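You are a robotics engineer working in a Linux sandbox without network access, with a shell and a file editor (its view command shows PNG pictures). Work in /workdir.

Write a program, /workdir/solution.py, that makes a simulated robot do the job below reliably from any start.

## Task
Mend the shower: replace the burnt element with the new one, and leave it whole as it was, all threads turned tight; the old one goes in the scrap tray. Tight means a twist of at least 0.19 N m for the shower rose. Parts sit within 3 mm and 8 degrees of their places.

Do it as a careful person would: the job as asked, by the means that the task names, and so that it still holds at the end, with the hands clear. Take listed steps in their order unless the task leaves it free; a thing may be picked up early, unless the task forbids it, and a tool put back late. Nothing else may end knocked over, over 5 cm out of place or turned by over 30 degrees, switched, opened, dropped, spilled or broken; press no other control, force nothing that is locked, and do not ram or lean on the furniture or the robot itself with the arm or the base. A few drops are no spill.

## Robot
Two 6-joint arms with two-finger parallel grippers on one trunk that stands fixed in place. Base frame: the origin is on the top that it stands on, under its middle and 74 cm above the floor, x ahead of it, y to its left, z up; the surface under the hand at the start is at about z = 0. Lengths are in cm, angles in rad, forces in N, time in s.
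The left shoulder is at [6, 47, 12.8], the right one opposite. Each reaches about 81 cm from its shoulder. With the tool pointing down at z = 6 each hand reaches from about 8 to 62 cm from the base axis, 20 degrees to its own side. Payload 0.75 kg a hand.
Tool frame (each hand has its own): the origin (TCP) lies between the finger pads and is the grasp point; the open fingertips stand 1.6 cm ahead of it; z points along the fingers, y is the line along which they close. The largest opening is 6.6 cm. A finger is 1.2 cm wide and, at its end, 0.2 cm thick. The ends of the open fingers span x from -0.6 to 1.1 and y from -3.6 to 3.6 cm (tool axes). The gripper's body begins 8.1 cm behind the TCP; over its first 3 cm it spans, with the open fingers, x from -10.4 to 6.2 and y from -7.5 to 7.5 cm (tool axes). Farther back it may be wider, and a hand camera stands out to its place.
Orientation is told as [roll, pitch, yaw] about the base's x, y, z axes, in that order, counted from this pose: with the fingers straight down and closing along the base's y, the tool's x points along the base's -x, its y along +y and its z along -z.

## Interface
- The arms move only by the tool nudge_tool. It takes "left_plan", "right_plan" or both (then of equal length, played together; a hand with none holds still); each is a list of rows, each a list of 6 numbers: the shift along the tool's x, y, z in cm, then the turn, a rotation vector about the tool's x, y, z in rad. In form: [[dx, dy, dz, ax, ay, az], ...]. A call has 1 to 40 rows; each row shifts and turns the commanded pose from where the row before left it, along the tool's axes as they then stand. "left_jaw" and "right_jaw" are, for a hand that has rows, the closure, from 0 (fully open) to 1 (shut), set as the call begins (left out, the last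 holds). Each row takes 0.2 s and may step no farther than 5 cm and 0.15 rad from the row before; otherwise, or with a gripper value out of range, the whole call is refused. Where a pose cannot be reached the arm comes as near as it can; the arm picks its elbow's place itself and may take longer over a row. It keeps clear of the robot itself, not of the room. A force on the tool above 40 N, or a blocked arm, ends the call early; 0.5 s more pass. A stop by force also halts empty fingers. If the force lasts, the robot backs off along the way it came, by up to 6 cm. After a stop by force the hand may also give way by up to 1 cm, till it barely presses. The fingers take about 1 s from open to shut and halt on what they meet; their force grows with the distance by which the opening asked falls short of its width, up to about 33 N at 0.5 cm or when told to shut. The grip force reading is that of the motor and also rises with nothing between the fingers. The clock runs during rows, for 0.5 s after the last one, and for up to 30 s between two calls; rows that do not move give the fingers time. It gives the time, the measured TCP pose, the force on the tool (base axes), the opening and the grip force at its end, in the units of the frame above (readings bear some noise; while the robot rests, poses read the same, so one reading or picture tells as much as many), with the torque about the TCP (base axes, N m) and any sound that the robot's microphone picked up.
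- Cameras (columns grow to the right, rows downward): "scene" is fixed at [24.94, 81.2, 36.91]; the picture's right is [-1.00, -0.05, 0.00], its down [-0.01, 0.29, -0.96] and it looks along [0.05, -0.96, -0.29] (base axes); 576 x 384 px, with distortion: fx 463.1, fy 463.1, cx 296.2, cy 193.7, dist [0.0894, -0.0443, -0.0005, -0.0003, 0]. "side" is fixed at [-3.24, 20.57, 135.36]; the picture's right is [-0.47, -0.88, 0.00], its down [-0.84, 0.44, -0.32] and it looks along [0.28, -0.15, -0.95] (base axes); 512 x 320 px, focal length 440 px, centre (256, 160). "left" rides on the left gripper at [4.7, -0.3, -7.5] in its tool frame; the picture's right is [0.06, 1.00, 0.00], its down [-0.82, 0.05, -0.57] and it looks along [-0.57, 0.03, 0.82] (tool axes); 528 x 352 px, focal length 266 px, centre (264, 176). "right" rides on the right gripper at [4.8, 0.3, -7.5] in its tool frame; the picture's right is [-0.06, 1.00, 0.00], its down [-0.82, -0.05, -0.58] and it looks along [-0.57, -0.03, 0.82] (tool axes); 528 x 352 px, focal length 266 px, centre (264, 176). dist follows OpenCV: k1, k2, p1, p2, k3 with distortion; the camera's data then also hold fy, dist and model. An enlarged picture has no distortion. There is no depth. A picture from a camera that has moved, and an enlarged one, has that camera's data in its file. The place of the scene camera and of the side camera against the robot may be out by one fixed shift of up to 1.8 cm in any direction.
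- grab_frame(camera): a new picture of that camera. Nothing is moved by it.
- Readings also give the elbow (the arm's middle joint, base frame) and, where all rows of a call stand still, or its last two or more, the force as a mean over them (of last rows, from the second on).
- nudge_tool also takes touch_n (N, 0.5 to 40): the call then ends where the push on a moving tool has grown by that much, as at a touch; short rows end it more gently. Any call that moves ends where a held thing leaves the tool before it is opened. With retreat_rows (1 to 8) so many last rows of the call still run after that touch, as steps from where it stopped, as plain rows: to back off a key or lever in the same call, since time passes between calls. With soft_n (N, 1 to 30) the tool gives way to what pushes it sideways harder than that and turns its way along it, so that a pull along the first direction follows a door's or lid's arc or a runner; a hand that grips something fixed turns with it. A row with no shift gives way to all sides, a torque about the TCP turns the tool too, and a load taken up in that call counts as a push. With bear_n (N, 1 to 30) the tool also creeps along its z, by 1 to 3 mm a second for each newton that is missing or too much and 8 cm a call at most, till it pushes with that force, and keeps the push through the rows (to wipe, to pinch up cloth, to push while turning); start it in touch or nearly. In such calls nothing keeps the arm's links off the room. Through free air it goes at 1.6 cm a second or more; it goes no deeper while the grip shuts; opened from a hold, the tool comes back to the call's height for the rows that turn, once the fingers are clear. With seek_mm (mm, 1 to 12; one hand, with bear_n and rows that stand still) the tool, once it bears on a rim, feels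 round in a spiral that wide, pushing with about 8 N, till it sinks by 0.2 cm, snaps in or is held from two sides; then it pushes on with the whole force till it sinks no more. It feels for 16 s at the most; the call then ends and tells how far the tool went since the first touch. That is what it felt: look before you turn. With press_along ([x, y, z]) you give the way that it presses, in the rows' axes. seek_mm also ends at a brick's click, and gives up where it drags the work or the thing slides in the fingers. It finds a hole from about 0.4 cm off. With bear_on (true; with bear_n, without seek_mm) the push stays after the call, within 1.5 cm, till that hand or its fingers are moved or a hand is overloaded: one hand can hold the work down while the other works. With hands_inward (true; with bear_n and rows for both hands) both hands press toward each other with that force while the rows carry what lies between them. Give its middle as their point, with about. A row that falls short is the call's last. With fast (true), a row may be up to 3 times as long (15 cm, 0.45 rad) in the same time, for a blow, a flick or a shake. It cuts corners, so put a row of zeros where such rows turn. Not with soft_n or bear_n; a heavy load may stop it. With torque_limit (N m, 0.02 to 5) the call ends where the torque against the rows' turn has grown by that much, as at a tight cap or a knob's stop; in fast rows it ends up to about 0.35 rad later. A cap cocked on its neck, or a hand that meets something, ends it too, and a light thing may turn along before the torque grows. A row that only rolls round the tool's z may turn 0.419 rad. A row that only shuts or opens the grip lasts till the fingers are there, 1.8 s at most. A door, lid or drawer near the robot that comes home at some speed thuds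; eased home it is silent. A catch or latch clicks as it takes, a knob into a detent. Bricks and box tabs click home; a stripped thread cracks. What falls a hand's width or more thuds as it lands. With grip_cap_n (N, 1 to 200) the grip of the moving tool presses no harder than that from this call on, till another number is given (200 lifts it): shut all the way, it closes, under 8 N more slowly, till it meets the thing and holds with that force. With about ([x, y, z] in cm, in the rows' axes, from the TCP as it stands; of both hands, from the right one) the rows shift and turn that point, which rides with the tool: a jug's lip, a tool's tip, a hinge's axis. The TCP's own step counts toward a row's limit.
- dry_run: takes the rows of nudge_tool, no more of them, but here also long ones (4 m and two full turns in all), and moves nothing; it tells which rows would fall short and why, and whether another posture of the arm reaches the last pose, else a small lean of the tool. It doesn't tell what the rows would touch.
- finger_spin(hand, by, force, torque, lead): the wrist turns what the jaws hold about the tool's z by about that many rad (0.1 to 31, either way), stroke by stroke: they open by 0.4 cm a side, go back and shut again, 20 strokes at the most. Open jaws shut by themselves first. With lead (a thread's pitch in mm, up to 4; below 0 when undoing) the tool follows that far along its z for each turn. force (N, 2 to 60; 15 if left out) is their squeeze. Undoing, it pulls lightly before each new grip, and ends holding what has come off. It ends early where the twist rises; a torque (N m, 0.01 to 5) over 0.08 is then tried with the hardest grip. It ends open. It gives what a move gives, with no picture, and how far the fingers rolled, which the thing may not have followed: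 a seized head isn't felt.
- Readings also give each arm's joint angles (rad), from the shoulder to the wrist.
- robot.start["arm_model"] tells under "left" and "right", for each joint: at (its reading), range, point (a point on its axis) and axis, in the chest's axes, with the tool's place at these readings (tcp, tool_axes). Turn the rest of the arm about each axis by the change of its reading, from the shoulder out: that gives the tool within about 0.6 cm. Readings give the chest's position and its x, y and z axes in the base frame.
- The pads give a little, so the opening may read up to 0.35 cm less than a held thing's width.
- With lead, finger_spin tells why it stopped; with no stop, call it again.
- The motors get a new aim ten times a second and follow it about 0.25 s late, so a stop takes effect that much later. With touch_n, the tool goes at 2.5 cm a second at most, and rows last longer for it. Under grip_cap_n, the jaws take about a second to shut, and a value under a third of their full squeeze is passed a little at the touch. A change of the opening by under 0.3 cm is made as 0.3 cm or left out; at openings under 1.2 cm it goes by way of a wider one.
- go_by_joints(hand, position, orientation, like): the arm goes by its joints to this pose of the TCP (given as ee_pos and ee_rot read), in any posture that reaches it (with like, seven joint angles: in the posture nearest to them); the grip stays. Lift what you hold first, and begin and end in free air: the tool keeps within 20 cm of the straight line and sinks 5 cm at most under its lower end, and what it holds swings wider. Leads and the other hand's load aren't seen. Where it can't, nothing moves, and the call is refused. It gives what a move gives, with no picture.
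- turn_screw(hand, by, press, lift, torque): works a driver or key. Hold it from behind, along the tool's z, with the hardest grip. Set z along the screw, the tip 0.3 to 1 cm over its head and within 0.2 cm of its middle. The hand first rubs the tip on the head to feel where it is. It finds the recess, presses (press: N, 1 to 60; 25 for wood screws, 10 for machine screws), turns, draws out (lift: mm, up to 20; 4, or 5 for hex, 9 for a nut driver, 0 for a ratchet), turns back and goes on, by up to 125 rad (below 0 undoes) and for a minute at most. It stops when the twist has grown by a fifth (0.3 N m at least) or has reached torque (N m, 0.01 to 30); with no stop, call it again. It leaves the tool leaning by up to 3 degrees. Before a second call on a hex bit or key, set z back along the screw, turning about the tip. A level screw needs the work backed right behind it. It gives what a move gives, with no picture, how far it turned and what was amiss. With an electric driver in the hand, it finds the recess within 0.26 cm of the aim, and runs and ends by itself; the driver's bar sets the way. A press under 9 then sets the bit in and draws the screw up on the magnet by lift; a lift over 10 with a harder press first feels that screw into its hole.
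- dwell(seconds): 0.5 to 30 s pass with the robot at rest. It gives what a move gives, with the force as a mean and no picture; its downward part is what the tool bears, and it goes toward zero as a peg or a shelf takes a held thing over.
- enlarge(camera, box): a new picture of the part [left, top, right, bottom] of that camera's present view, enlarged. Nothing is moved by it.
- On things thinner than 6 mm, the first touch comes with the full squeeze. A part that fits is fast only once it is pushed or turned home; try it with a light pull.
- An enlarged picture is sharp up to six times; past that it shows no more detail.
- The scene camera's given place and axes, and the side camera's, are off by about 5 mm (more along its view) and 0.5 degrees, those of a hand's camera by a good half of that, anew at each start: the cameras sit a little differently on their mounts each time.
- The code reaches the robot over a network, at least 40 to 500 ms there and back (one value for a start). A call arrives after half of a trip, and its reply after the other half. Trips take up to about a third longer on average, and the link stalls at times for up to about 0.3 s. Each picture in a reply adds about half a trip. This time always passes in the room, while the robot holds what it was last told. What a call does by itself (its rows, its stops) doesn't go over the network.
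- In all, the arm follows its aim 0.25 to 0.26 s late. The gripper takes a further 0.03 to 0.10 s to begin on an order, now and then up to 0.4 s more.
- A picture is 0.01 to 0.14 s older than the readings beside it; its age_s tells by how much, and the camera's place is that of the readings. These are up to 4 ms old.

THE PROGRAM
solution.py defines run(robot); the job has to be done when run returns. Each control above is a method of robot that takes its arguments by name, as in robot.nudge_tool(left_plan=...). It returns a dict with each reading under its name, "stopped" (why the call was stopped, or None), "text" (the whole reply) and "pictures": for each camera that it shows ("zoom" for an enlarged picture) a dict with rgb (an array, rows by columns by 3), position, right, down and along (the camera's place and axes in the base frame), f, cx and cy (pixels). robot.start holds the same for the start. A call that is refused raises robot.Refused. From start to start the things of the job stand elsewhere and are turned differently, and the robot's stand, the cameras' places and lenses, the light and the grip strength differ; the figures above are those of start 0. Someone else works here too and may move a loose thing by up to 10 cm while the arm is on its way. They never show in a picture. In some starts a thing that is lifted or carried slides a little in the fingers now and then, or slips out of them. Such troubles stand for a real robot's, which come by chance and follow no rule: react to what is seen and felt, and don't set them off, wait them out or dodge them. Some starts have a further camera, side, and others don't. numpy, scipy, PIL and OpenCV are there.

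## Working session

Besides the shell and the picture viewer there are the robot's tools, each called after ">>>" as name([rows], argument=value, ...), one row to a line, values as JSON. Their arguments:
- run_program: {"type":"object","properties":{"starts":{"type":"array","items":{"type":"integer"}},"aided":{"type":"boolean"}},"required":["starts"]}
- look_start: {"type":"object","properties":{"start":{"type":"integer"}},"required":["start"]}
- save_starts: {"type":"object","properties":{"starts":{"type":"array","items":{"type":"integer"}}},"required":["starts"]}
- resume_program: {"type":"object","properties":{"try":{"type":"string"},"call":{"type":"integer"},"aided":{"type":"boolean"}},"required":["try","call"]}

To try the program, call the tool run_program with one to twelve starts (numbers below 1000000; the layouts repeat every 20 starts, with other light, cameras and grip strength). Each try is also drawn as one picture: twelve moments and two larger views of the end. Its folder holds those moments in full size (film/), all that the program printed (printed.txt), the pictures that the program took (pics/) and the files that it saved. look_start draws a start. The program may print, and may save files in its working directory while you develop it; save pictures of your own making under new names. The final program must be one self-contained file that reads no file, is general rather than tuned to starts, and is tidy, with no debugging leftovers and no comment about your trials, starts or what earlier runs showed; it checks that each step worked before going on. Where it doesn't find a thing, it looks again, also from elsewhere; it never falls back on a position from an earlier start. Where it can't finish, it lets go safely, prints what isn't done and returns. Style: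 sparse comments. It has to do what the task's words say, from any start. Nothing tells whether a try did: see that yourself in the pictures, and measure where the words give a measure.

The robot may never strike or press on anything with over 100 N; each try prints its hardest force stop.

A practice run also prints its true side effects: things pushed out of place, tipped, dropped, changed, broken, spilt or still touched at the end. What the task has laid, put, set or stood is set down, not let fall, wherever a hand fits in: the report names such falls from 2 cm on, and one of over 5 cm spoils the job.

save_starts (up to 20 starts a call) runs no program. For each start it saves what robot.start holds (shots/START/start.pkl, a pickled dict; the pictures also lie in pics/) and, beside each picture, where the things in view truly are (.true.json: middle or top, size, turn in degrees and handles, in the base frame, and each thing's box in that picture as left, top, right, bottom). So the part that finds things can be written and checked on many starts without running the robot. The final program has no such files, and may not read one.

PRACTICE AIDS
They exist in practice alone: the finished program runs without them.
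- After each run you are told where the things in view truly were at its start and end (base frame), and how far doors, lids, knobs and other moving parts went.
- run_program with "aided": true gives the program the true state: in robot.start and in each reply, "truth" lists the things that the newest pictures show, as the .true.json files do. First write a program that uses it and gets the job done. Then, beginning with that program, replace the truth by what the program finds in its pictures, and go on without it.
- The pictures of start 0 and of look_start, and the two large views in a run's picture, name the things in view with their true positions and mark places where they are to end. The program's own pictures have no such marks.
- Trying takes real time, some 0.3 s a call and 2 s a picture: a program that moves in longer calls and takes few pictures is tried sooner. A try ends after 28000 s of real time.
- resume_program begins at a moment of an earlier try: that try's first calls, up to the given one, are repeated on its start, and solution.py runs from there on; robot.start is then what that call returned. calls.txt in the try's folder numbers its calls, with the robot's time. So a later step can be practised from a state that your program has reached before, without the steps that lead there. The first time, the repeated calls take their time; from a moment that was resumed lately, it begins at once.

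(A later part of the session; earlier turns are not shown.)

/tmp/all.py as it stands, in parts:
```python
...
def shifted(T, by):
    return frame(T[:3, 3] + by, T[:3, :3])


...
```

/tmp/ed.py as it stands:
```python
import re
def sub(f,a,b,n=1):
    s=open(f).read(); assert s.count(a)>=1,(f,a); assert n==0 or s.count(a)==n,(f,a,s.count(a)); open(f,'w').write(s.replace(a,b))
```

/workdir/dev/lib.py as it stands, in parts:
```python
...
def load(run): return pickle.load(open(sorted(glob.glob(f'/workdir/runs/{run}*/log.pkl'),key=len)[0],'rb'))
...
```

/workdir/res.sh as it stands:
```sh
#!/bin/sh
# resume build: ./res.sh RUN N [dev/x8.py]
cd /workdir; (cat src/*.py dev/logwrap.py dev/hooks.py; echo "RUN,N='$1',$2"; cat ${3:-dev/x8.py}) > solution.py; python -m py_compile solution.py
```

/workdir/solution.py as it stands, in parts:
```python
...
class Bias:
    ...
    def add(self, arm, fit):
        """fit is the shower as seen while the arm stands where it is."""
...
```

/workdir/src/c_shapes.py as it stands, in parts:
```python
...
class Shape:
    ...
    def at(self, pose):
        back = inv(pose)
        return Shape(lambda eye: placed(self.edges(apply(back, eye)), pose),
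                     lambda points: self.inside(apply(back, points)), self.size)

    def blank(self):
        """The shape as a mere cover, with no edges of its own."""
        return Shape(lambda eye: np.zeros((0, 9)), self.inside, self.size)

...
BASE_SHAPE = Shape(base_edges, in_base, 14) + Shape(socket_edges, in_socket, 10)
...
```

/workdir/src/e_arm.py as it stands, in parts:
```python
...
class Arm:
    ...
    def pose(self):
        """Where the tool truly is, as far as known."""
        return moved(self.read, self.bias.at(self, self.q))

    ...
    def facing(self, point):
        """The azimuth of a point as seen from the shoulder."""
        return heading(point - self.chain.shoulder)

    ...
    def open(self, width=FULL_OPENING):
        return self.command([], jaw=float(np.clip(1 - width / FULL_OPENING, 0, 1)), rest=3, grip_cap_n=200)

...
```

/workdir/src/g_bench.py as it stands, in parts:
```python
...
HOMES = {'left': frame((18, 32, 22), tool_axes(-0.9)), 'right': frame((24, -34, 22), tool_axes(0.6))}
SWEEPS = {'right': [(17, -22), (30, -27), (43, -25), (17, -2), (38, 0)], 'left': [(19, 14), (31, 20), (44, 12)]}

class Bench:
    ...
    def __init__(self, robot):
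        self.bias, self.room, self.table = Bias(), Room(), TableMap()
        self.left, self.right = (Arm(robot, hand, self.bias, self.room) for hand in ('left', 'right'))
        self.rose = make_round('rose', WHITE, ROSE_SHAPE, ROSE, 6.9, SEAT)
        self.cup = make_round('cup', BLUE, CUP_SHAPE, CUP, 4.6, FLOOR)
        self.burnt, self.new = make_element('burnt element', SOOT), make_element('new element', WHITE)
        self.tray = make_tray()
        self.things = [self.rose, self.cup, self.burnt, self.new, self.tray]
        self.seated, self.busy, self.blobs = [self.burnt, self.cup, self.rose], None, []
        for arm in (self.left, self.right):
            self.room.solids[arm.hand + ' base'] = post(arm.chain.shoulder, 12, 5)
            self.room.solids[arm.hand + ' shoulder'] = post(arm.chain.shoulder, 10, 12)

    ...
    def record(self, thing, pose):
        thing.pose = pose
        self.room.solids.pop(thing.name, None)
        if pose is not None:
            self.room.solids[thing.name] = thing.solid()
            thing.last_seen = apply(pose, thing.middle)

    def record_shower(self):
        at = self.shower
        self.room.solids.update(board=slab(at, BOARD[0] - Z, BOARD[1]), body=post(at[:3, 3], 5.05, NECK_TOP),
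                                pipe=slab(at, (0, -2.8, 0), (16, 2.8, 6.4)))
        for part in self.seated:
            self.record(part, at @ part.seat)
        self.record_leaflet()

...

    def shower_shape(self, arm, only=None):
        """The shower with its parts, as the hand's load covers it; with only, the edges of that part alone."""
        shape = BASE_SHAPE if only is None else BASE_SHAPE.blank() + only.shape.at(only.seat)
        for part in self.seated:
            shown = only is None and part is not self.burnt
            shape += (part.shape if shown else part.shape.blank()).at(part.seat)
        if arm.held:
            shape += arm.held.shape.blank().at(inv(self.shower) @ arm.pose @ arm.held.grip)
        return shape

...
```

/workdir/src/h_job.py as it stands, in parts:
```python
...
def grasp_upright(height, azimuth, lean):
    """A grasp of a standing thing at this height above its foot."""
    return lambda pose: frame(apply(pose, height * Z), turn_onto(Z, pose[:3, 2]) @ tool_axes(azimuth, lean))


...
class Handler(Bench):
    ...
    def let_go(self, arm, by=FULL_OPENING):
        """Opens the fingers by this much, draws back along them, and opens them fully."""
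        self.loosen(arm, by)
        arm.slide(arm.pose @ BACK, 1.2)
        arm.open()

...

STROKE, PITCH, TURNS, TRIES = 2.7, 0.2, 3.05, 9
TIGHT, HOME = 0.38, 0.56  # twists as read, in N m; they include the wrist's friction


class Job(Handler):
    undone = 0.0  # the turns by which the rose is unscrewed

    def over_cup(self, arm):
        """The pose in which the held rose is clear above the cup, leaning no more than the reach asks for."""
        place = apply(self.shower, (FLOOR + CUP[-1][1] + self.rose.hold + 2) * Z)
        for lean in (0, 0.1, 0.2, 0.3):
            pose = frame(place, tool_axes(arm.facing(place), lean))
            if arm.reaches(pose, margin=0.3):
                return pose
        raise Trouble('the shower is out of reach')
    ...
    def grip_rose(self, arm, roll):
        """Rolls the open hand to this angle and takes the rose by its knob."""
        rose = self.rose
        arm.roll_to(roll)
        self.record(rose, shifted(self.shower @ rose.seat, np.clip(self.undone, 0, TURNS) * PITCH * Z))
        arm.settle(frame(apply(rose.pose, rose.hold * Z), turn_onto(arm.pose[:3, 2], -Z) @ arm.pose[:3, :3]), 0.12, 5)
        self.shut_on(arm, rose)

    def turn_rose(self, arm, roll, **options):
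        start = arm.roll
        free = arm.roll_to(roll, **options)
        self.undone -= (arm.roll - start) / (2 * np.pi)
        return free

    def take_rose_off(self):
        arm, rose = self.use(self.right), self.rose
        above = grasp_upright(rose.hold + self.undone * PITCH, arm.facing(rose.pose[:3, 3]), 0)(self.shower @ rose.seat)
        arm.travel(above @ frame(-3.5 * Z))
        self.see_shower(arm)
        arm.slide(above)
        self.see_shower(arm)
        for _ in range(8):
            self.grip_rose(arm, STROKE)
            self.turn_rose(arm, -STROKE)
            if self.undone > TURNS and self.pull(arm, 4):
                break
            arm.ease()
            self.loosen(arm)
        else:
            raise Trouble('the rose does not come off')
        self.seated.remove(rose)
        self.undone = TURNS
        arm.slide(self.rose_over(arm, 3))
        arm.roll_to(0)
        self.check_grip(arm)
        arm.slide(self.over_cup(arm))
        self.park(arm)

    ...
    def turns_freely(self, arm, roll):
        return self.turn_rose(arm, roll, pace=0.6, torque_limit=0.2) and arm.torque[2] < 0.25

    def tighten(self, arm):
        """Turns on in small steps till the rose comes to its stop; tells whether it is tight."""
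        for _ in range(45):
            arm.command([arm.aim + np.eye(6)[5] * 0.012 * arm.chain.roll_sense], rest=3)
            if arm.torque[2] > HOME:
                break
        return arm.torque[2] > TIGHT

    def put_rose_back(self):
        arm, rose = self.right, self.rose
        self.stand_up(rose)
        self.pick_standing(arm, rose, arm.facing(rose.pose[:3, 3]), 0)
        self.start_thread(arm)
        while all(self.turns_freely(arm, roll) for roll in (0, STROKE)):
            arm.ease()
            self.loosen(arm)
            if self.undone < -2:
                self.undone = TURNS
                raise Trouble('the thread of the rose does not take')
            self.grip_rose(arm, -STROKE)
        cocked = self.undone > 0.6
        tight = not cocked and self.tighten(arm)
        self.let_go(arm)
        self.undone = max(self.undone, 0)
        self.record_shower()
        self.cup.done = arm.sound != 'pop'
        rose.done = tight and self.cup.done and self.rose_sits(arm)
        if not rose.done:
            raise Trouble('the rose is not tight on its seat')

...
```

```bash
cd /workdir && python - <<'E'
import sys; sys.path.insert(0,'/tmp')
from ed import sub
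g='src/g_bench.py'; h='src/h_job.py'
sub(g, """SWEEPS = {""", """PITCH, TURNS = 0.2, 3.05  # of the rose's thread
SWEEPS = {""")
sub(g, """        self.seated, self.busy, self.blobs = [self.burnt, self.cup, self.rose], None, []
""", """        self.seated, self.busy, self.blobs = [self.burnt, self.cup, self.rose], None, []
        self.undone = 0.0  # the turns by which the rose is unscrewed
""")
sub(g, """    def record_shower(self):
""", """    def sitting(self, part):
        \"\"\"Where a seated part is in the shower: the rose rises as it is unscrewed.\"\"\"
        return shifted(part.seat, (part is self.rose) * np.clip(self.undone, 0, TURNS) * PITCH * Z)

    def record_shower(self):
""")
sub(g, "            self.record(part, at @ part.seat)\n", "            self.record(part, at @ self.sitting(part))\n")
sub(g, '''    def shower_shape(self, arm, only=None):
        """The shower with its parts, as the hand's load covers it; with only, the edges of that part alone."""
        shape = BASE_SHAPE if only is None else BASE_SHAPE.blank() + only.shape.at(only.seat)
        for part in self.seated:
            shown = only is None and part is not self.burnt
            shape += (part.shape if shown else part.shape.blank()).at(part.seat)
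''', '''    def shower_shape(self, arm):
        """The shower with its parts, as the hand's load covers it."""
        shape = BASE_SHAPE
        for part in self.seated:
            shape += (part.shape.blank() if part is self.burnt else part.shape).at(self.sitting(part))
''')
sub(h, "STROKE, PITCH, TURNS, TRIES = 2.7, 0.2, 3.05, 9\n", "STROKE, TRIES = 2.7, 9\nNEARLY_HOME = 0.6  # turns\n")
sub(h, """class Job(Handler):
    undone = 0.0  # the turns by which the rose is unscrewed
""", '''class Job(Handler):
    """The steps of the repair, and what to do when one of them fails."""
''')
sub(h, "        self.record(rose, shifted(self.shower @ rose.seat, np.clip(self.undone, 0, TURNS) * PITCH * Z))\n",
       "        self.record(rose, self.shower @ self.sitting(rose))\n")
sub(h, "        above = grasp_upright(rose.hold + self.undone * PITCH, arm.facing(rose.pose[:3, 3]), 0)(self.shower @ rose.seat)\n",
       "        above = grasp_upright(rose.hold, arm.facing(rose.pose[:3, 3]), 0)(self.shower @ self.sitting(rose))\n")
sub(h, """        return self.turn_rose(arm, roll, pace=0.6, torque_limit=0.2) and arm.torque[2] < 0.25
""", '''        """Turns the rose on; a stop far from its seat is tried again, as the wrist's friction can cause one."""
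        for _ in range(2):
            free = self.turn_rose(arm, roll, pace=0.6, torque_limit=0.2)
            if free or self.undone < NEARLY_HOME:
                break
        return free and arm.torque[2] < 0.25
''')
sub(h, """        cocked = self.undone > 0.6
        tight = not cocked and self.tighten(arm)
        self.let_go(arm)
        self.undone = max(self.undone, 0)
""", """        cocked = self.undone > NEARLY_HOME
        tight = not cocked and self.tighten(arm)
        self.let_go(arm)
        self.undone = self.undone if cocked else 0.0
""")
E
grep -n "only" src/*.py | head; grep -n "shower_shape" src/*.py; awk 'length>120' src/*.py; ./res.sh 051_start718 367
```

```text
src/b_view.py:141:    """The edges of a box that face the eye; of a rounded box, only its outline."""
src/g_bench.py:75:    def shower_shape(self, arm):
src/g_bench.py:89:        fit = locate(view, self.shower_shape(arm), [self.shower], 5 if known < 1 else 1.2, spread)
src/g_bench.py:96:        arm, whole = self.right, self.shower_shape(self.right)
```

>>> resume_program(try="051_start718", call=367, aided=true)

```text
start 718: the program ran to its end; ended at 857 s after 96 calls; force stops 0; side effects: none; picture: runs/052_start718/film.png
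truly, at the start (base frame, cm): new element middle [23.5, -14.0, 1.0], turned 56.0 degrees; shower rose middle [36.5, -15.0, 11.1], turned -90.0 degrees; shower scrap top [36.5, 18.0, 0.4], turned -90.0 degrees; slotted block middle [35.0, 2.0, 0.8], turned -90.0 degrees; shower leaflet middle [65.5, -25.4, 13.3], turned -88.0 degrees; scrap tray middle [36.5, 18.0, 1.5], turned -90.0 degrees
truly, at the end (base frame, cm): new element middle [36.5, -15.0, 10.5], turned 88.0 degrees; shower rose middle [36.5, -15.0, 11.1], turned -152.0 degrees; burnt element middle [36.8, 18.6, 1.4], turned -135.0 degrees; shower scrap top [36.5, 18.0, 0.4], turned -90.0 degrees; scrap tray middle [36.5, 18.0, 1.5], turned -90.0 degrees; slotted block middle [35.0, 2.0, 0.8], turned -90.0 degrees; shower leaflet middle [65.5, -25.4, 13.3], turned -88.0 degrees
real 225 s
```

```bash
cd /workdir; cut -c1-170 runs/052_start718/trace.txt | tail -32; python - <<'E'
exec(open('/workdir/dev/lib.py').read())
L=load('052_start718')
for i,(n,kw,r) in enumerate(L['calls']):
    if i>=402 and n=='nudge_tool': print(i,len(kw['right_plan']),kw.get('right_jaw'),r['right_ee_pos'],r['right_joint angles'][-1],r['right_ft_torque'][2],r['right_grip_width'],(r['stopped'] or '')[:60])
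E
```

```text
367 > free_hands
367 > put_rose_back
367 > stand_up rose
367 > take right rose 
369 spot rose sup 0.90 n 115 at [ 36.92 -34.37  -0.04] off [ 0.107 -0.072 -0.006 -0.005  0.001  0.   ]
380 > check_grip right
381 check_grip rose sup 0.21 n 90 at [ 36.23 -34.28   2.89] off [-0.676  0.039 -0.137  0.051 -0.027 -0.   ]
381 check_grip rose sup 0.27 n 96 at [ 37.04 -34.27   2.43] off 
381 < check_grip 1.0 [-0.015 -0.009  7.653  2.893  1.219  0.011]
381 > start_thread right
382 > check_grip right
383 check_grip rose sup 0.80 n 99 at [ 36.71 -15.08  15.41] off [ 0.003 -0.004  0.004 -0.    -0.001 -0.   ]
383 check_grip rose sup 0.42 n 100 at [ 37.09 -14.7   15.42] off 
383 < check_grip 1.0 [-0.014 -0.014  7.649  2.894  1.22   0.012]
388 > check_grip right
389 check_grip rose sup 0.84 n 98 at [ 36.4  -14.77  10.46] off [-0.002 -0.007  0.002 -0.001  0.001 -0.   ]
389 < check_grip 1.0 [-0.007 -0.017  7.648  2.894  1.22   0.01 ]
390 see_shower  sup 0.80 n 25 at [ 36.44 -14.75   0.03] off [ 0.025  0.023  0.031  0.    -0.     0.   ]
395 > check_grip right
396 check_grip rose sup 0.90 n 99 at [ 36.58 -14.55   9.31] off [ 0.003 -0.009 -0.009 -0.    -0.002 -0.   ]
396 < check_grip 1.0 [-0.007 -0.008  7.657  2.894  1.22   0.008]
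406 > grip_rose right 
414 > grip_rose right 
422 > grip_rose right 
431 > grip_rose right 
438 !! right stopped in row 18 (right hand): the torque grew by the amount asked; the commanded pose is now the measured on  [-4.8 -5.  -0.9] 5.32
454 > let_go right
460 > rose_sits right
462 see_shower  sup 0.79 n 207 at [ 36.39 -14.85   0.  ] off [-0.032 -0.082  0.003  0.001 -0.001  0.002]
462 rose_sits  sup 0.75 n 152 at [ 36.43 -14.8    7.58] off [ 0.007 -0.014  0.081  0.011 -0.013 -0.   ]
402 35 None [36.89, -14.65, 15.54] -0.005 0.11 5.32 
403 35 None [36.76, -14.83, 15.37] 2.707 0.12 5.32 
404 2 None [36.76, -14.83, 15.37] 2.707 -0.01 5.32 
405 3 0.0 [36.7, -14.8, 15.38] 2.707 -0.04 6.6 
406 40 None [36.75, -14.76, 15.2] -2.695 -0.02 6.6 
407 1 None [36.75, -14.76, 15.2] -2.698 -0.03 6.6 
408 3 None [36.91, -14.6, 14.79] -2.698 -0.06 6.6 
409 6 1.0 [36.99, -14.55, 14.8] -2.698 0.08 5.36 
410 35 None [36.73, -14.73, 14.66] -0.003 0.1 5.36 
411 35 None [36.89, -14.46, 14.59] 2.698 0.11 5.36 
412 2 None [36.88, -14.45, 14.58] 2.698 -0.09 5.36 
413 3 0.0 [36.79, -14.46, 14.48] 2.698 -0.01 6.6 
414 40 None [36.78, -14.49, 14.51] -2.704 0.04 6.6 
415 1 None [36.78, -14.49, 14.52] -2.707 0.02 6.6 
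416 3 None [36.9, -14.6, 14.52] -2.71 -0.09 6.6 
417 6 1.0 [36.9, -14.6, 14.51] -2.71 -0.1 5.4 
418 35 None [36.77, -14.66, 14.42] -0.002 0.04 5.4 
419 35 None [36.87, -14.54, 14.35] 2.697 0.05 5.4 
420 2 None [36.87, -14.54, 14.34] 2.697 -0.03 5.4 
421 3 0.0 [36.81, -14.51, 14.26] 2.697 -0.01 6.6 
422 40 None [36.78, -14.58, 14.28] -2.704 -0.01 6.6 
423 1 None [36.78, -14.58, 14.28] -2.705 -0.04 6.6 
424 3 None [36.85, -14.66, 14.33] -2.717 0.0 6.6 
425 3 None [36.88, -14.64, 14.33] -2.712 0.02 6.6 
426 6 1.0 [36.89, -14.62, 14.32] -2.707 0.03 5.36 
427 35 None [36.81, -14.64, 14.22] 0.003 0.08 5.36 
428 35 None [36.85, -14.55, 14.17] 2.695 0.06 5.36 
429 2 None [36.85, -14.55, 14.16] 2.697 -0.02 5.36 
430 3 0.0 [36.85, -14.56, 14.15] 2.697 -0.01 6.6 
431 40 None [36.83, -14.57, 14.14] -2.697 0.05 6.6 
432 1 None [36.82, -14.57, 14.16] -2.698 0.02 6.6 
433 3 None [37.07, -14.63, 14.05] -2.704 0.01 6.6 
434 3 None [37.0, -14.61, 13.99] -2.704 0.04 6.6 
435 3 None [36.88, -14.51, 14.12] -2.698 0.06 6.6 
436 6 1.0 [36.95, -14.58, 14.31] -2.697 0.02 5.32 
437 35 None [36.91, -14.72, 14.27] -1.388 -0.19 5.32 stopped in row 18 (right hand): the torque grew by the amoun
438 4 None [36.92, -14.72, 14.27] -1.388 -0.15 5.32 
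439 4 None [36.91, -14.72, 14.26] -1.386 -0.07 5.32 
440 4 None [36.91, -14.72, 14.27] -1.386 0.22 5.32 
441 4 None [36.91, -14.72, 14.27] -1.384 0.28 5.32 
442 4 None [36.9, -14.72, 14.27] -1.372 0.28 5.32 
443 4 None [36.9, -14.72, 14.27] -1.367 0.34 5.32 
444 4 None [36.9, -14.72, 14.27] -1.346 0.33 5.32 
445 4 None [36.9, -14.72, 14.27] -1.335 0.41 5.32 
446 4 None [36.9, -14.72, 14.27] -1.332 0.43 5.32 
447 4 None [36.9, -14.72, 14.27] -1.312 0.41 5.32 
448 4 None [36.9, -14.72, 14.27] -1.306 0.45 5.32 
449 4 None [36.9, -14.72, 14.27] -1.286 0.42 5.32 
450 4 None [36.9, -14.72, 14.27] -1.283 0.44 5.32 
451 4 None [36.9, -14.72, 14.27] -1.269 0.42 5.32 
452 4 None [36.9, -14.72, 14.26] -1.251 0.45 5.32 
453 4 None [36.9, -14.72, 14.26] -1.251 0.58 5.32 
454 3 0.0 [36.88, -14.69, 14.27] -1.215 0.03 6.6 
455 4 None [36.93, -14.61, 15.7] -1.216 0.03 6.6 
456 3 None [36.84, -14.65, 16.65] -1.22 0.02 6.6 
457 3 None [36.87, -14.7, 17.7] -1.218 0.06 6.6 
458 3 None [36.9, -14.71, 18.85] -1.218 0.04 6.6 
459 3 0.0 [36.89, -14.7, 18.94] -1.218 -0.01 6.6 
460 11 None [28.54, -23.32, 19.46] -0.068 0.01 6.6 
462 7 None [25.28, -34.96, 22.55] 0.042 0.12 6.6 
```

```bash
cd /workdir && cp -r src keep/src_052 && cat src/*.py > solution.py && python -m py_compile solution.py && cp solution.py keep/final_b.py
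wc -l solution.py; awk 'length>120' solution.py; grep -n "print(\|open(\|truth\|pickle\|import " solution.py | grep -v "arm.open\|def open"; grep -n "#" solution.py | grep -v "\-\-\-\-"; python - <<'E'
import re,ast
s=open('/workdir/solution.py').read(); t=ast.parse(s)
names=set()
for n in ast.walk(t):
    if isinstance(n,(ast.FunctionDef,ast.ClassDef)): names.add(n.name)
for n in t.body:
    if isinstance(n,ast.Assign):
        for x in ast.walk(n.targets[0]):
            if isinstance(x,ast.Name): names.add(x.id)
print('unused:',[n for n in names if len(re.findall(r'\b'+n+r'\b',s))<2 and not n.startswith('__')])
E
ls runs | grep -c "start6[01][0-9]"
```

```text
1958 solution.py
6:import contextlib
7:import itertools
8:import re
10:import cv2
11:import numpy as np
12:from scipy import ndimage
13:from scipy.optimize import least_squares
14:from scipy.spatial import cKDTree
15:from scipy.spatial.transform import Rotation
1956:        print(f'Stopped: {trouble}. Not put where it belongs: {", ".join(missing) or "nothing"}.')
1958:        print('The new element is in, the shower is closed and tight, and the burnt element is in the scrap tray.')
228:# An edge is an array of rows: point, tangent, direction toward its brighter side (or zeros).
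519:    bevel = top if length(eye[:2]) > 3 else shoulder  # it does not show from straight above
1021:WHITE, BLUE, RED, SOOT = (0.12, 0.03), (-0.38, 0.48), (1.0, 0.0), (0.28, 0.03)  # tints, counted from the table's
1106:PITCH, TURNS = 0.2, 3.05  # of the rose's thread
1122:        self.undone = 0.0  # the turns by which the rose is unscrewed
1680:NEARLY_HOME = 0.6  # turns
1681:TIGHT, HOME = 0.38, 0.56  # twists as read, in N m; they include the wrist's friction
unused: ['run']
0grep: warning: stray \ before -
grep: warning: stray \ before -
grep: warning: stray \ before -
```

>>> run_program(starts=[600,601,602,603,604,605,606,607,608,609])

```text
start 600: the program ran to its end; ended at 917 s after 476 calls; force stops 0; side effects: none; picture: runs/053_start600/film.png
truly, at the start (base frame, cm): new element middle [22.0, -1.0, 1.0], turned 143.0 degrees; shower rose middle [36.5, -10.0, 11.1], turned -90.0 degrees; shower scrap top [36.5, 23.0, 0.4], turned -90.0 degrees; slotted block middle [35.0, 7.0, 0.8], turned -90.0 degrees; scrap tray middle [36.5, 23.0, 1.5], turned -90.0 degrees; shower leaflet middle [62.1, -23.1, 13.3], turned -100.0 degrees
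truly, at the end (base frame, cm): new element middle [36.5, -10.0, 10.5], turned 88.0 degrees; shower rose middle [36.5, -10.0, 11.1], turned 83.0 degrees; burnt element middle [36.7, 22.8, 1.6], turned 149.0 degrees; shower scrap top [36.5, 23.0, 0.4], turned -90.0 degrees; scrap tray middle [36.5, 23.0, 1.5], turned -90.0 degrees; slotted block middle [35.0, 7.0, 0.8], turned -90.0 degrees; shower leaflet middle [62.1, -23.1, 13.3], turned -100.0 degrees
The new element is in, the shower is closed and tight, and the burnt element is in the scrap tray.

start 601: the program ran to its end; ended at 685 s after 394 calls; force stops 0; side effects: none; picture: runs/053_start601/film.png
truly, at the start (base frame, cm): new element middle [33.7, 2.2, 1.0], turned -113.0 degrees; shower rose middle [26.5, -10.0, 11.1], turned -90.0 degrees; shower scrap top [26.5, 23.0, 0.4], turned -90.0 degrees; slotted block middle [25.0, 7.0, 0.8], turned -90.0 degrees; scrap tray middle [26.5, 23.0, 1.5], turned -90.0 degrees; shower leaflet middle [53.6, -1.3, 13.3], turned -81.0 degrees
truly, at the end (base frame, cm): new element middle [26.5, -10.0, 10.5], turned 94.0 degrees; heating cup middle [26.5, -10.0, 10.7], turned -90.0 degrees; shower rose middle [26.5, -10.0, 11.1], turned 120.0 degrees; burnt element middle [26.8, 22.5, 1.6], turned 133.0 degrees; shower scrap top [26.5, 23.0, 0.4], turned -90.0 degrees; scrap tray middle [26.5, 23.0, 1.5], turned -90.0 degrees; slotted block middle [25.0, 7.0, 0.8], turned -90.0 degrees
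The new element is in, the shower is closed and tight, and the burnt element is in the scrap tray.

start 602: the program ran to its end; ended at 724 s after 414 calls; force stops 0; side effects: none; picture: runs/053_start602/film.png
truly, at the start (base frame, cm): new element middle [21.1, -10.2, 1.0], turned 51.0 degrees; shower rose middle [36.5, -15.0, 11.1], turned -90.0 degrees; shower scrap top [36.5, 18.0, 0.4], turned -90.0 degrees; slotted block middle [35.0, 2.0, 0.8], turned -90.0 degrees; scrap tray middle [36.5, 18.0, 1.5], turned -90.0 degrees; shower leaflet middle [65.7, -21.7, 13.3], turned -88.0 degrees
truly, at the end (base frame, cm): new element middle [36.5, -15.0, 10.5], turned 90.0 degrees; shower rose middle [36.5, -15.0, 11.1], turned 87.0 degrees; burnt element middle [37.6, 18.4, 1.4], turned -138.0 degrees; shower scrap top [36.7, 18.1, 0.4], turned -89.0 degrees; scrap tray middle [36.7, 18.1, 1.5], turned -89.0 degrees; slotted block middle [35.0, 2.0, 0.8], turned -90.0 degrees
The new element is in, the shower is closed and tight, and the burnt element is in the scrap tray.

start 603: the program ran to its end; ended at 755 s after 419 calls; force stops 0; side effects: none; picture: runs/053_start603/film.png
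truly, at the start (base frame, cm): new element middle [19.6, 2.2, 1.0], turned -38.0 degrees; shower rose middle [36.5, -5.0, 11.1], turned -90.0 degrees; shower scrap top [36.5, 28.0, 0.4], turned -90.0 degrees; slotted block middle [35.0, 12.0, 0.8], turned -90.0 degrees; scrap tray middle [36.5, 28.0, 1.5], turned -90.0 degrees; shower leaflet middle [64.4, 1.3, 13.3], turned -99.0 degrees
truly, at the end (base frame, cm): new element middle [36.5, -5.0, 10.5], turned 87.0 degrees; shower rose middle [36.5, -5.0, 11.1], turned 92.0 degrees; burnt element middle [37.2, 28.4, 1.4], turned -127.0 degrees; shower scrap top [36.5, 28.0, 0.4], turned -90.0 degrees; scrap tray middle [36.5, 28.0, 1.5], turned -90.0 degrees; slotted block middle [35.0, 12.0, 0.8], turned -90.0 degrees
The new element is in, the shower is closed and tight, and the burnt element is in the scrap tray.

start 604: the program ran to its end; ended at 658 s after 432 calls; force stops 0; side effects: none; picture: runs/053_start604/film.png
truly, at the start (base frame, cm): new element middle [29.3, -6.2, 1.0], turned 88.0 degrees; shower rose middle [36.5, -15.0, 11.1], turned -90.0 degrees; shower scrap top [36.5, 18.0, 0.4], turned -90.0 degrees; slotted block middle [35.0, 2.0, 0.8], turned -90.0 degrees; scrap tray middle [36.5, 18.0, 1.5], turned -90.0 degrees; shower leaflet middle [63.3, -10.7, 13.3], turned -95.0 degrees
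truly, at the end (base frame, cm): new element middle [36.5, -15.0, 10.5], turned 92.0 degrees; shower rose middle [36.5, -15.0, 11.1], turned 93.0 degrees; burnt element middle [36.7, 18.7, 1.4], turned -140.0 degrees; shower scrap top [36.5, 18.0, 0.4], turned -90.0 degrees; scrap tray middle [36.5, 18.0, 1.5], turned -90.0 degrees; slotted block middle [35.0, 2.0, 0.8], turned -90.0 degrees
The new element is in, the shower is closed and tight, and the burnt element is in the scrap tray.

start 605: the program ran to its end; ended at 852 s after 446 calls; force stops 0; side effects: none; picture: runs/053_start605/film.png
truly, at the start (base frame, cm): new element middle [37.8, 3.8, 1.0], turned 161.0 degrees; shower rose middle [26.5, -15.0, 11.1], turned -90.0 degrees; shower scrap top [26.5, 18.0, 0.4], turned -90.0 degrees; slotted block middle [25.0, 2.0, 0.8], turned -90.0 degrees; scrap tray middle [26.5, 18.0, 1.5], turned -90.0 degrees; shower leaflet middle [55.6, -11.2, 13.3], turned -86.0 degrees
truly, at the end (base frame, cm): new element middle [26.5, -15.0, 10.5], turned 90.0 degrees; shower rose middle [26.5, -15.0, 11.1], turned 77.0 degrees; burnt element middle [26.5, 18.0, 1.6], turned 128.0 degrees; shower scrap top [26.5, 18.0, 0.4], turned -90.0 degrees; scrap tray middle [26.5, 18.0, 1.5], turned -90.0 degrees; slotted block middle [25.0, 2.0, 0.8], turned -90.0 degrees; shower leaflet middle [55.6, -11.2, 13.3], turned -86.0 degrees
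The new element is in, the shower is closed and tight, and the burnt element is in the scrap tray.

start 606: the program ran to its end; ended at 634 s after 419 calls; force stops 0; side effects: none; picture: runs/053_start606/film.png
truly, at the start (base frame, cm): new element middle [20.6, -7.5, 1.0], turned 35.0 degrees; shower rose middle [36.5, -15.0, 11.1], turned -90.0 degrees; shower scrap top [36.5, 18.0, 0.4], turned -90.0 degrees; slotted block middle [35.0, 2.0, 0.8], turned -90.0 degrees; scrap tray middle [36.5, 18.0, 1.5], turned -90.0 degrees; shower leaflet middle [61.2, -24.0, 13.3], turned -103.0 degrees
truly, at the end (base frame, cm): new element middle [36.5, -15.0, 10.5], turned 89.0 degrees; shower rose middle [36.5, -15.0, 11.1], turned 90.0 degrees; burnt element middle [36.7, 17.2, 1.6], turned 140.0 degrees; shower scrap top [36.5, 18.0, 0.4], turned -90.0 degrees; scrap tray middle [36.5, 18.0, 1.5], turned -90.0 degrees; shower leaflet middle [61.2, -24.0, 13.3], turned -103.0 degrees; slotted block middle [35.0, 2.0, 0.8], turned -90.0 degrees
The new element is in, the shower is closed and tight, and the burnt element is in the scrap tray.

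start 607: the program ran to its end; ended at 728 s after 399 calls; force stops 0; side effects: none; picture: runs/053_start607/film.png
truly, at the start (base frame, cm): new element middle [42.3, 4.9, 1.0], turned -92.0 degrees; shower rose middle [36.5, -15.0, 11.1], turned -90.0 degrees; shower scrap top [36.5, 18.0, 0.4], turned -90.0 degrees; slotted block middle [35.0, 2.0, 0.8], turned -90.0 degrees; shower leaflet middle [62.0, -11.8, 13.3], turned -95.0 degrees; scrap tray middle [36.5, 18.0, 1.5], turned -90.0 degrees
truly, at the end (base frame, cm): new element middle [36.5, -15.0, 10.5], turned 87.0 degrees; shower rose middle [36.5, -15.0, 11.1], turned 89.0 degrees; burnt element middle [36.5, 17.5, 1.6], turned 140.0 degrees; shower scrap top [36.5, 18.0, 0.4], turned -90.0 degrees; scrap tray middle [36.5, 18.0, 1.5], turned -90.0 degrees; slotted block middle [35.0, 2.0, 0.8], turned -90.0 degrees; shower leaflet middle [62.0, -11.8, 13.3], turned -95.0 degrees
The new element is in, the shower is closed and tight, and the burnt element is in the scrap tray.

start 608: the program ran to its end; ended at 859 s after 455 calls; force stops 0; side effects: none; picture: runs/053_start608/film.png
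truly, at the start (base frame, cm): new element middle [45.8, 1.1, 1.0], turned 77.0 degrees; shower rose middle [36.5, -15.0, 11.1], turned -90.0 degrees; shower scrap top [36.5, 18.0, 0.4], turned -90.0 degrees; slotted block middle [35.0, 2.0, 0.8], turned -90.0 degrees; scrap tray middle [36.5, 18.0, 1.5], turned -90.0 degrees; shower leaflet middle [63.3, -21.2, 13.3], turned -95.0 degrees
truly, at the end (base frame, cm): new element middle [36.5, -15.0, 10.5], turned -91.0 degrees; heating cup middle [36.5, -15.0, 10.7], turned -90.0 degrees; shower rose middle [36.5, -15.0, 11.1], turned 89.0 degrees; burnt element middle [37.0, 18.5, 1.4], turned -138.0 degrees; shower scrap top [36.6, 18.0, 0.4], turned -90.0 degrees; scrap tray middle [36.6, 18.0, 1.5], turned -90.0 degrees; slotted block middle [35.0, 2.0, 0.8], turned -90.0 degrees; shower leaflet middle [63.3, -21.2, 13.3], turned -95.0 degrees
The new element is in, the shower is closed and tight, and the burnt element is in the scrap tray.

start 609: the program ran to its end; ended at 754 s after 448 calls; force stops 0; side effects: none; picture: runs/053_start609/film.png
truly, at the start (base frame, cm): new element middle [35.0, -5.0, 1.0], turned 99.0 degrees; shower rose middle [36.5, -15.0, 11.1], turned -90.0 degrees; shower scrap top [36.5, 18.0, 0.4], turned -90.0 degrees; slotted block middle [35.0, 2.0, 0.8], turned -90.0 degrees; scrap tray middle [36.5, 18.0, 1.5], turned -90.0 degrees; shower leaflet middle [62.8, -19.8, 13.3], turned -86.0 degrees
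truly, at the end (base frame, cm): new element middle [36.5, -15.0, 10.5], turned 87.0 degrees; shower rose middle [36.5, -15.0, 11.1], turned 92.0 degrees; burnt element middle [37.3, 18.2, 1.4], turned -139.0 degrees; shower scrap top [36.5, 18.0, 0.4], turned -90.0 degrees; scrap tray middle [36.5, 18.0, 1.5], turned -90.0 degrees; slotted block middle [34.8, 2.0, 0.8], turned -92.0 degrees; shower leaflet middle [62.8, -19.8, 13.3], turned -86.0 degrees
The new element is in, the shower is closed and tight, and the burnt element is in the scrap tray.
```

```bash
cd /workdir && grep -n "least_squares" solution.py; wc -l solution.py; cmp solution.py keep/final_b.py && echo same; python3 -m pyflakes solution.py 2>&1 | head; ls runs | tail -15
```

```text
13:from scipy.optimize import least_squares
1958 solution.py
same
python3.13: No module named pyflakes
051_start714
051_start715
051_start717
051_start718
052_start718
053_start600
053_start601
053_start602
053_start603
053_start604
053_start605
053_start606
053_start607
053_start608
053_start609
```

View /workdir/runs/053_start600/film.png

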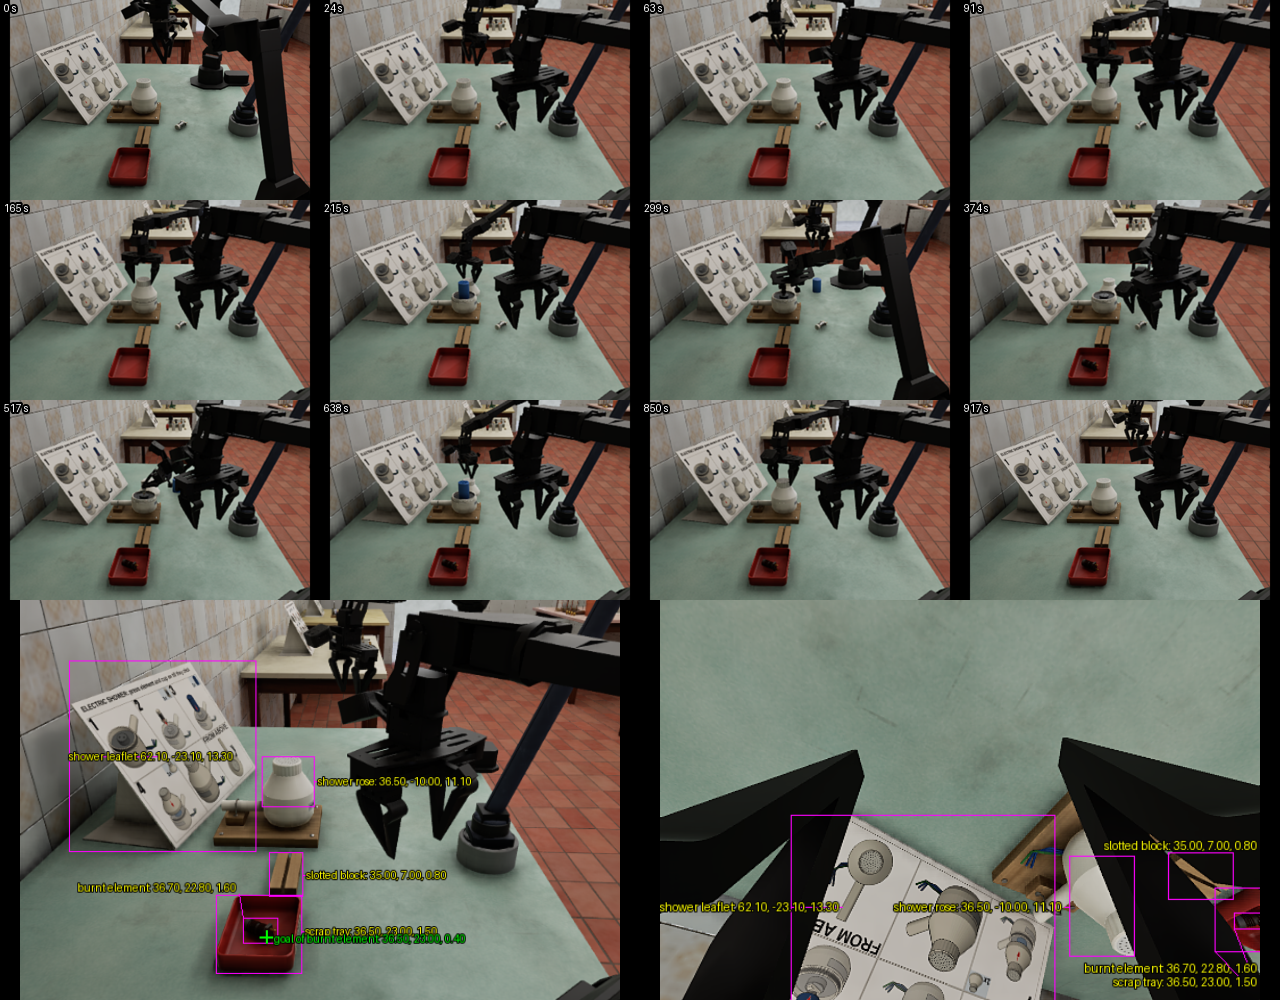

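```bash
cd /workdir && cat > /tmp/dead.py <<'EOF'
import ast,sys,re,collections
src=open('solution.py').read()
t=ast.parse(src)
names=collections.Counter()
for n in ast.walk(t):
    if isinstance(n,ast.Name) and isinstance(n.ctx,ast.Load): names[n.id]+=1
    if isinstance(n,ast.Attribute) and isinstance(n.ctx,ast.Load): names[n.attr]+=1
for n in ast.walk(t):
    if isinstance(n,(ast.Import,ast.ImportFrom)):
        for a in n.names:
            k=(a.asname or a.name).split('.')[0]
            if not names[k]: print('unused import',k)
    if isinstance(n,(ast.FunctionDef,ast.ClassDef)) and not names[n.name] and not n.name.startswith('__') and n.name!='run':
        print('unused def',n.name,n.lineno)
for n in t.body:
    if isinstance(n,ast.Assign):
        for x in n.targets:
            for y in ast.walk(x):
                if isinstance(y,ast.Name) and not names[y.id]: print('unused const',y.id,n.lineno)
for f in ast.walk(t):
    if isinstance(f,ast.FunctionDef):
        loads={n.id for n in ast.walk(f) if isinstance(n,ast.Name) and isinstance(n.ctx,ast.Load)}
        for n in ast.walk(f):
            if isinstance(n,ast.Name) and isinstance(n.ctx,ast.Store) and n.id not in loads and n.id!='_':
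                print('unused local',f.name,n.id,n.lineno)
        for a in f.args.args:
            if a.arg not in loads and a.arg!='self' and a.arg!='_': print('unused arg',f.name,a.arg,f.lineno)
for n in ast.walk(t):
    if isinstance(n,ast.Attribute) and isinstance(n.ctx,ast.Store) and not names[n.attr]: print('unused attr',n.attr,n.lineno)
EOF
python3 /tmp/dead.py; sed -n 1,30p solution.py; grep -n "least_squares" src/*.py; grep -n "open(\|print(\|truth" solution.py
```

```text
unused import least_squares
unused arg socket_edges eye 505
unused arg edges eye 407
"""Mends an electric shower: swaps its burnt element for the new one.

Lengths are in cm. Poses are 4x4 matrices. The hand cameras find every part by
fitting its known outline to the picture.
"""
import contextlib
import itertools
import re

import cv2
import numpy as np
from scipy import ndimage
from scipy.optimize import least_squares
from scipy.spatial import cKDTree
from scipy.spatial.transform import Rotation

X, Y, Z = np.eye(3)
TOOL_DOWN = np.diag([-1.0, 1.0, -1.0])


class Trouble(Exception):
    """A step did not work."""


class Blocked(Trouble):
    """An arm does not get to a pose."""


class Lost(Trouble):
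    """A thing is not in the hand, or not where it was."""
src/a_geom.py:13:from scipy.optimize import least_squares
971:    def open(self, width=FULL_OPENING):
1402:            arm.open(opening)
1433:        arm.open(arm.opening + by)
1439:        arm.open()
1956:        print(f'Stopped: {trouble}. Not put where it belongs: {", ".join(missing) or "nothing"}.')
1958:        print('The new element is in, the shower is closed and tight, and the burnt element is in the scrap tray.')
```

View /workdir/runs/053_start608/film.png

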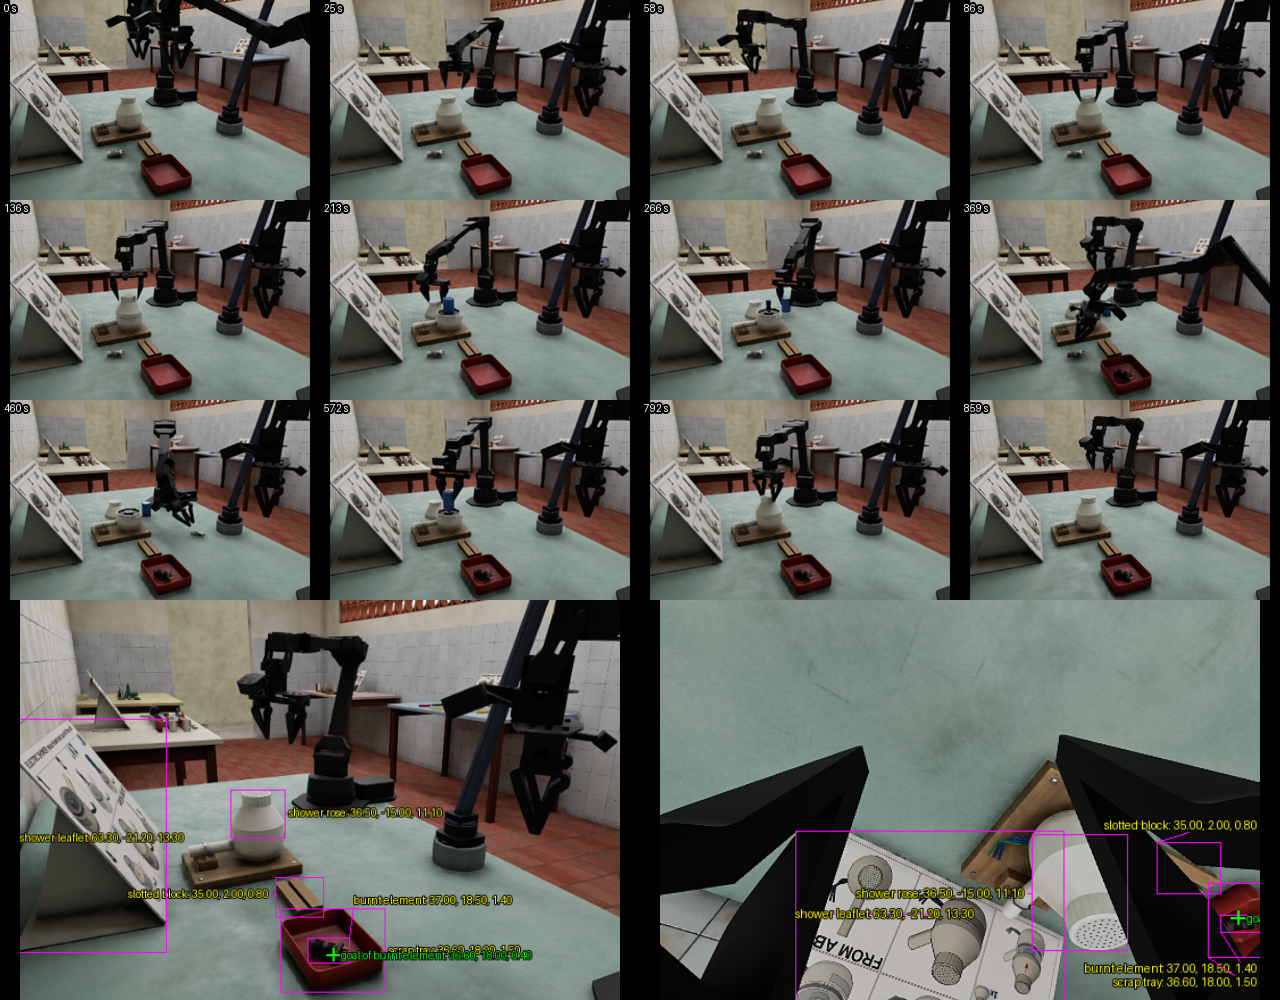

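```bash
cd /workdir && sed -i '/^from scipy.optimize import least_squares$/d' src/a_geom.py && cat src/*.py > solution.py && diff solution.py keep/final_b.py; cp solution.py keep/final_c.py; python3 -c "import ast;ast.parse(open('solution.py').read());import solution;print('ok')"; sed -n 400,410p solution.py; sed -n 500,508p solution.py
```

```text
12a13
> from scipy.optimize import least_squares
ok
    corners = np.array([[0.6, 0, 1.6], [0.6, 0.17, 1.6], [-0.384, 0, 1.6],
                        [-1.879, 0.416, -2.5], [1.132, 1.474, -1.2]])
    return (corners + Y * opening / 2) * [1, side, 1]


def fingers_model(opening):
    def edges(eye):
        parts = []
        for side in (1, -1):
            top, outer, low, low_far, outer_far = finger_corners(opening, side)
            parts += [segment(0.88 * top + 0.12 * low, 0.88 * low + 0.12 * top, 12, -side * Y),
    edges = np.vstack([rose_edges(eye), ring(*ROSE[0], 48)])
    return unhidden(edges, 2 * edges[:, :3] - eye, in_rose, 12)


def socket_edges(eye):
    holes = [ring(HOLE_RADIUS, PEDESTAL_TOP, 12, 1, (0, side * PIN_SPACING)) for side in (1, -1)]
    return np.vstack([ring(NECK_OUTER, NECK_TOP, 48, -1), ring(NECK_INNER, NECK_TOP, 72, 1),
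                      ring(PEDESTAL, NECK_TOP, 24, -1), ring(PEDESTAL, FLOOR, 16, 1)] + holes)
```

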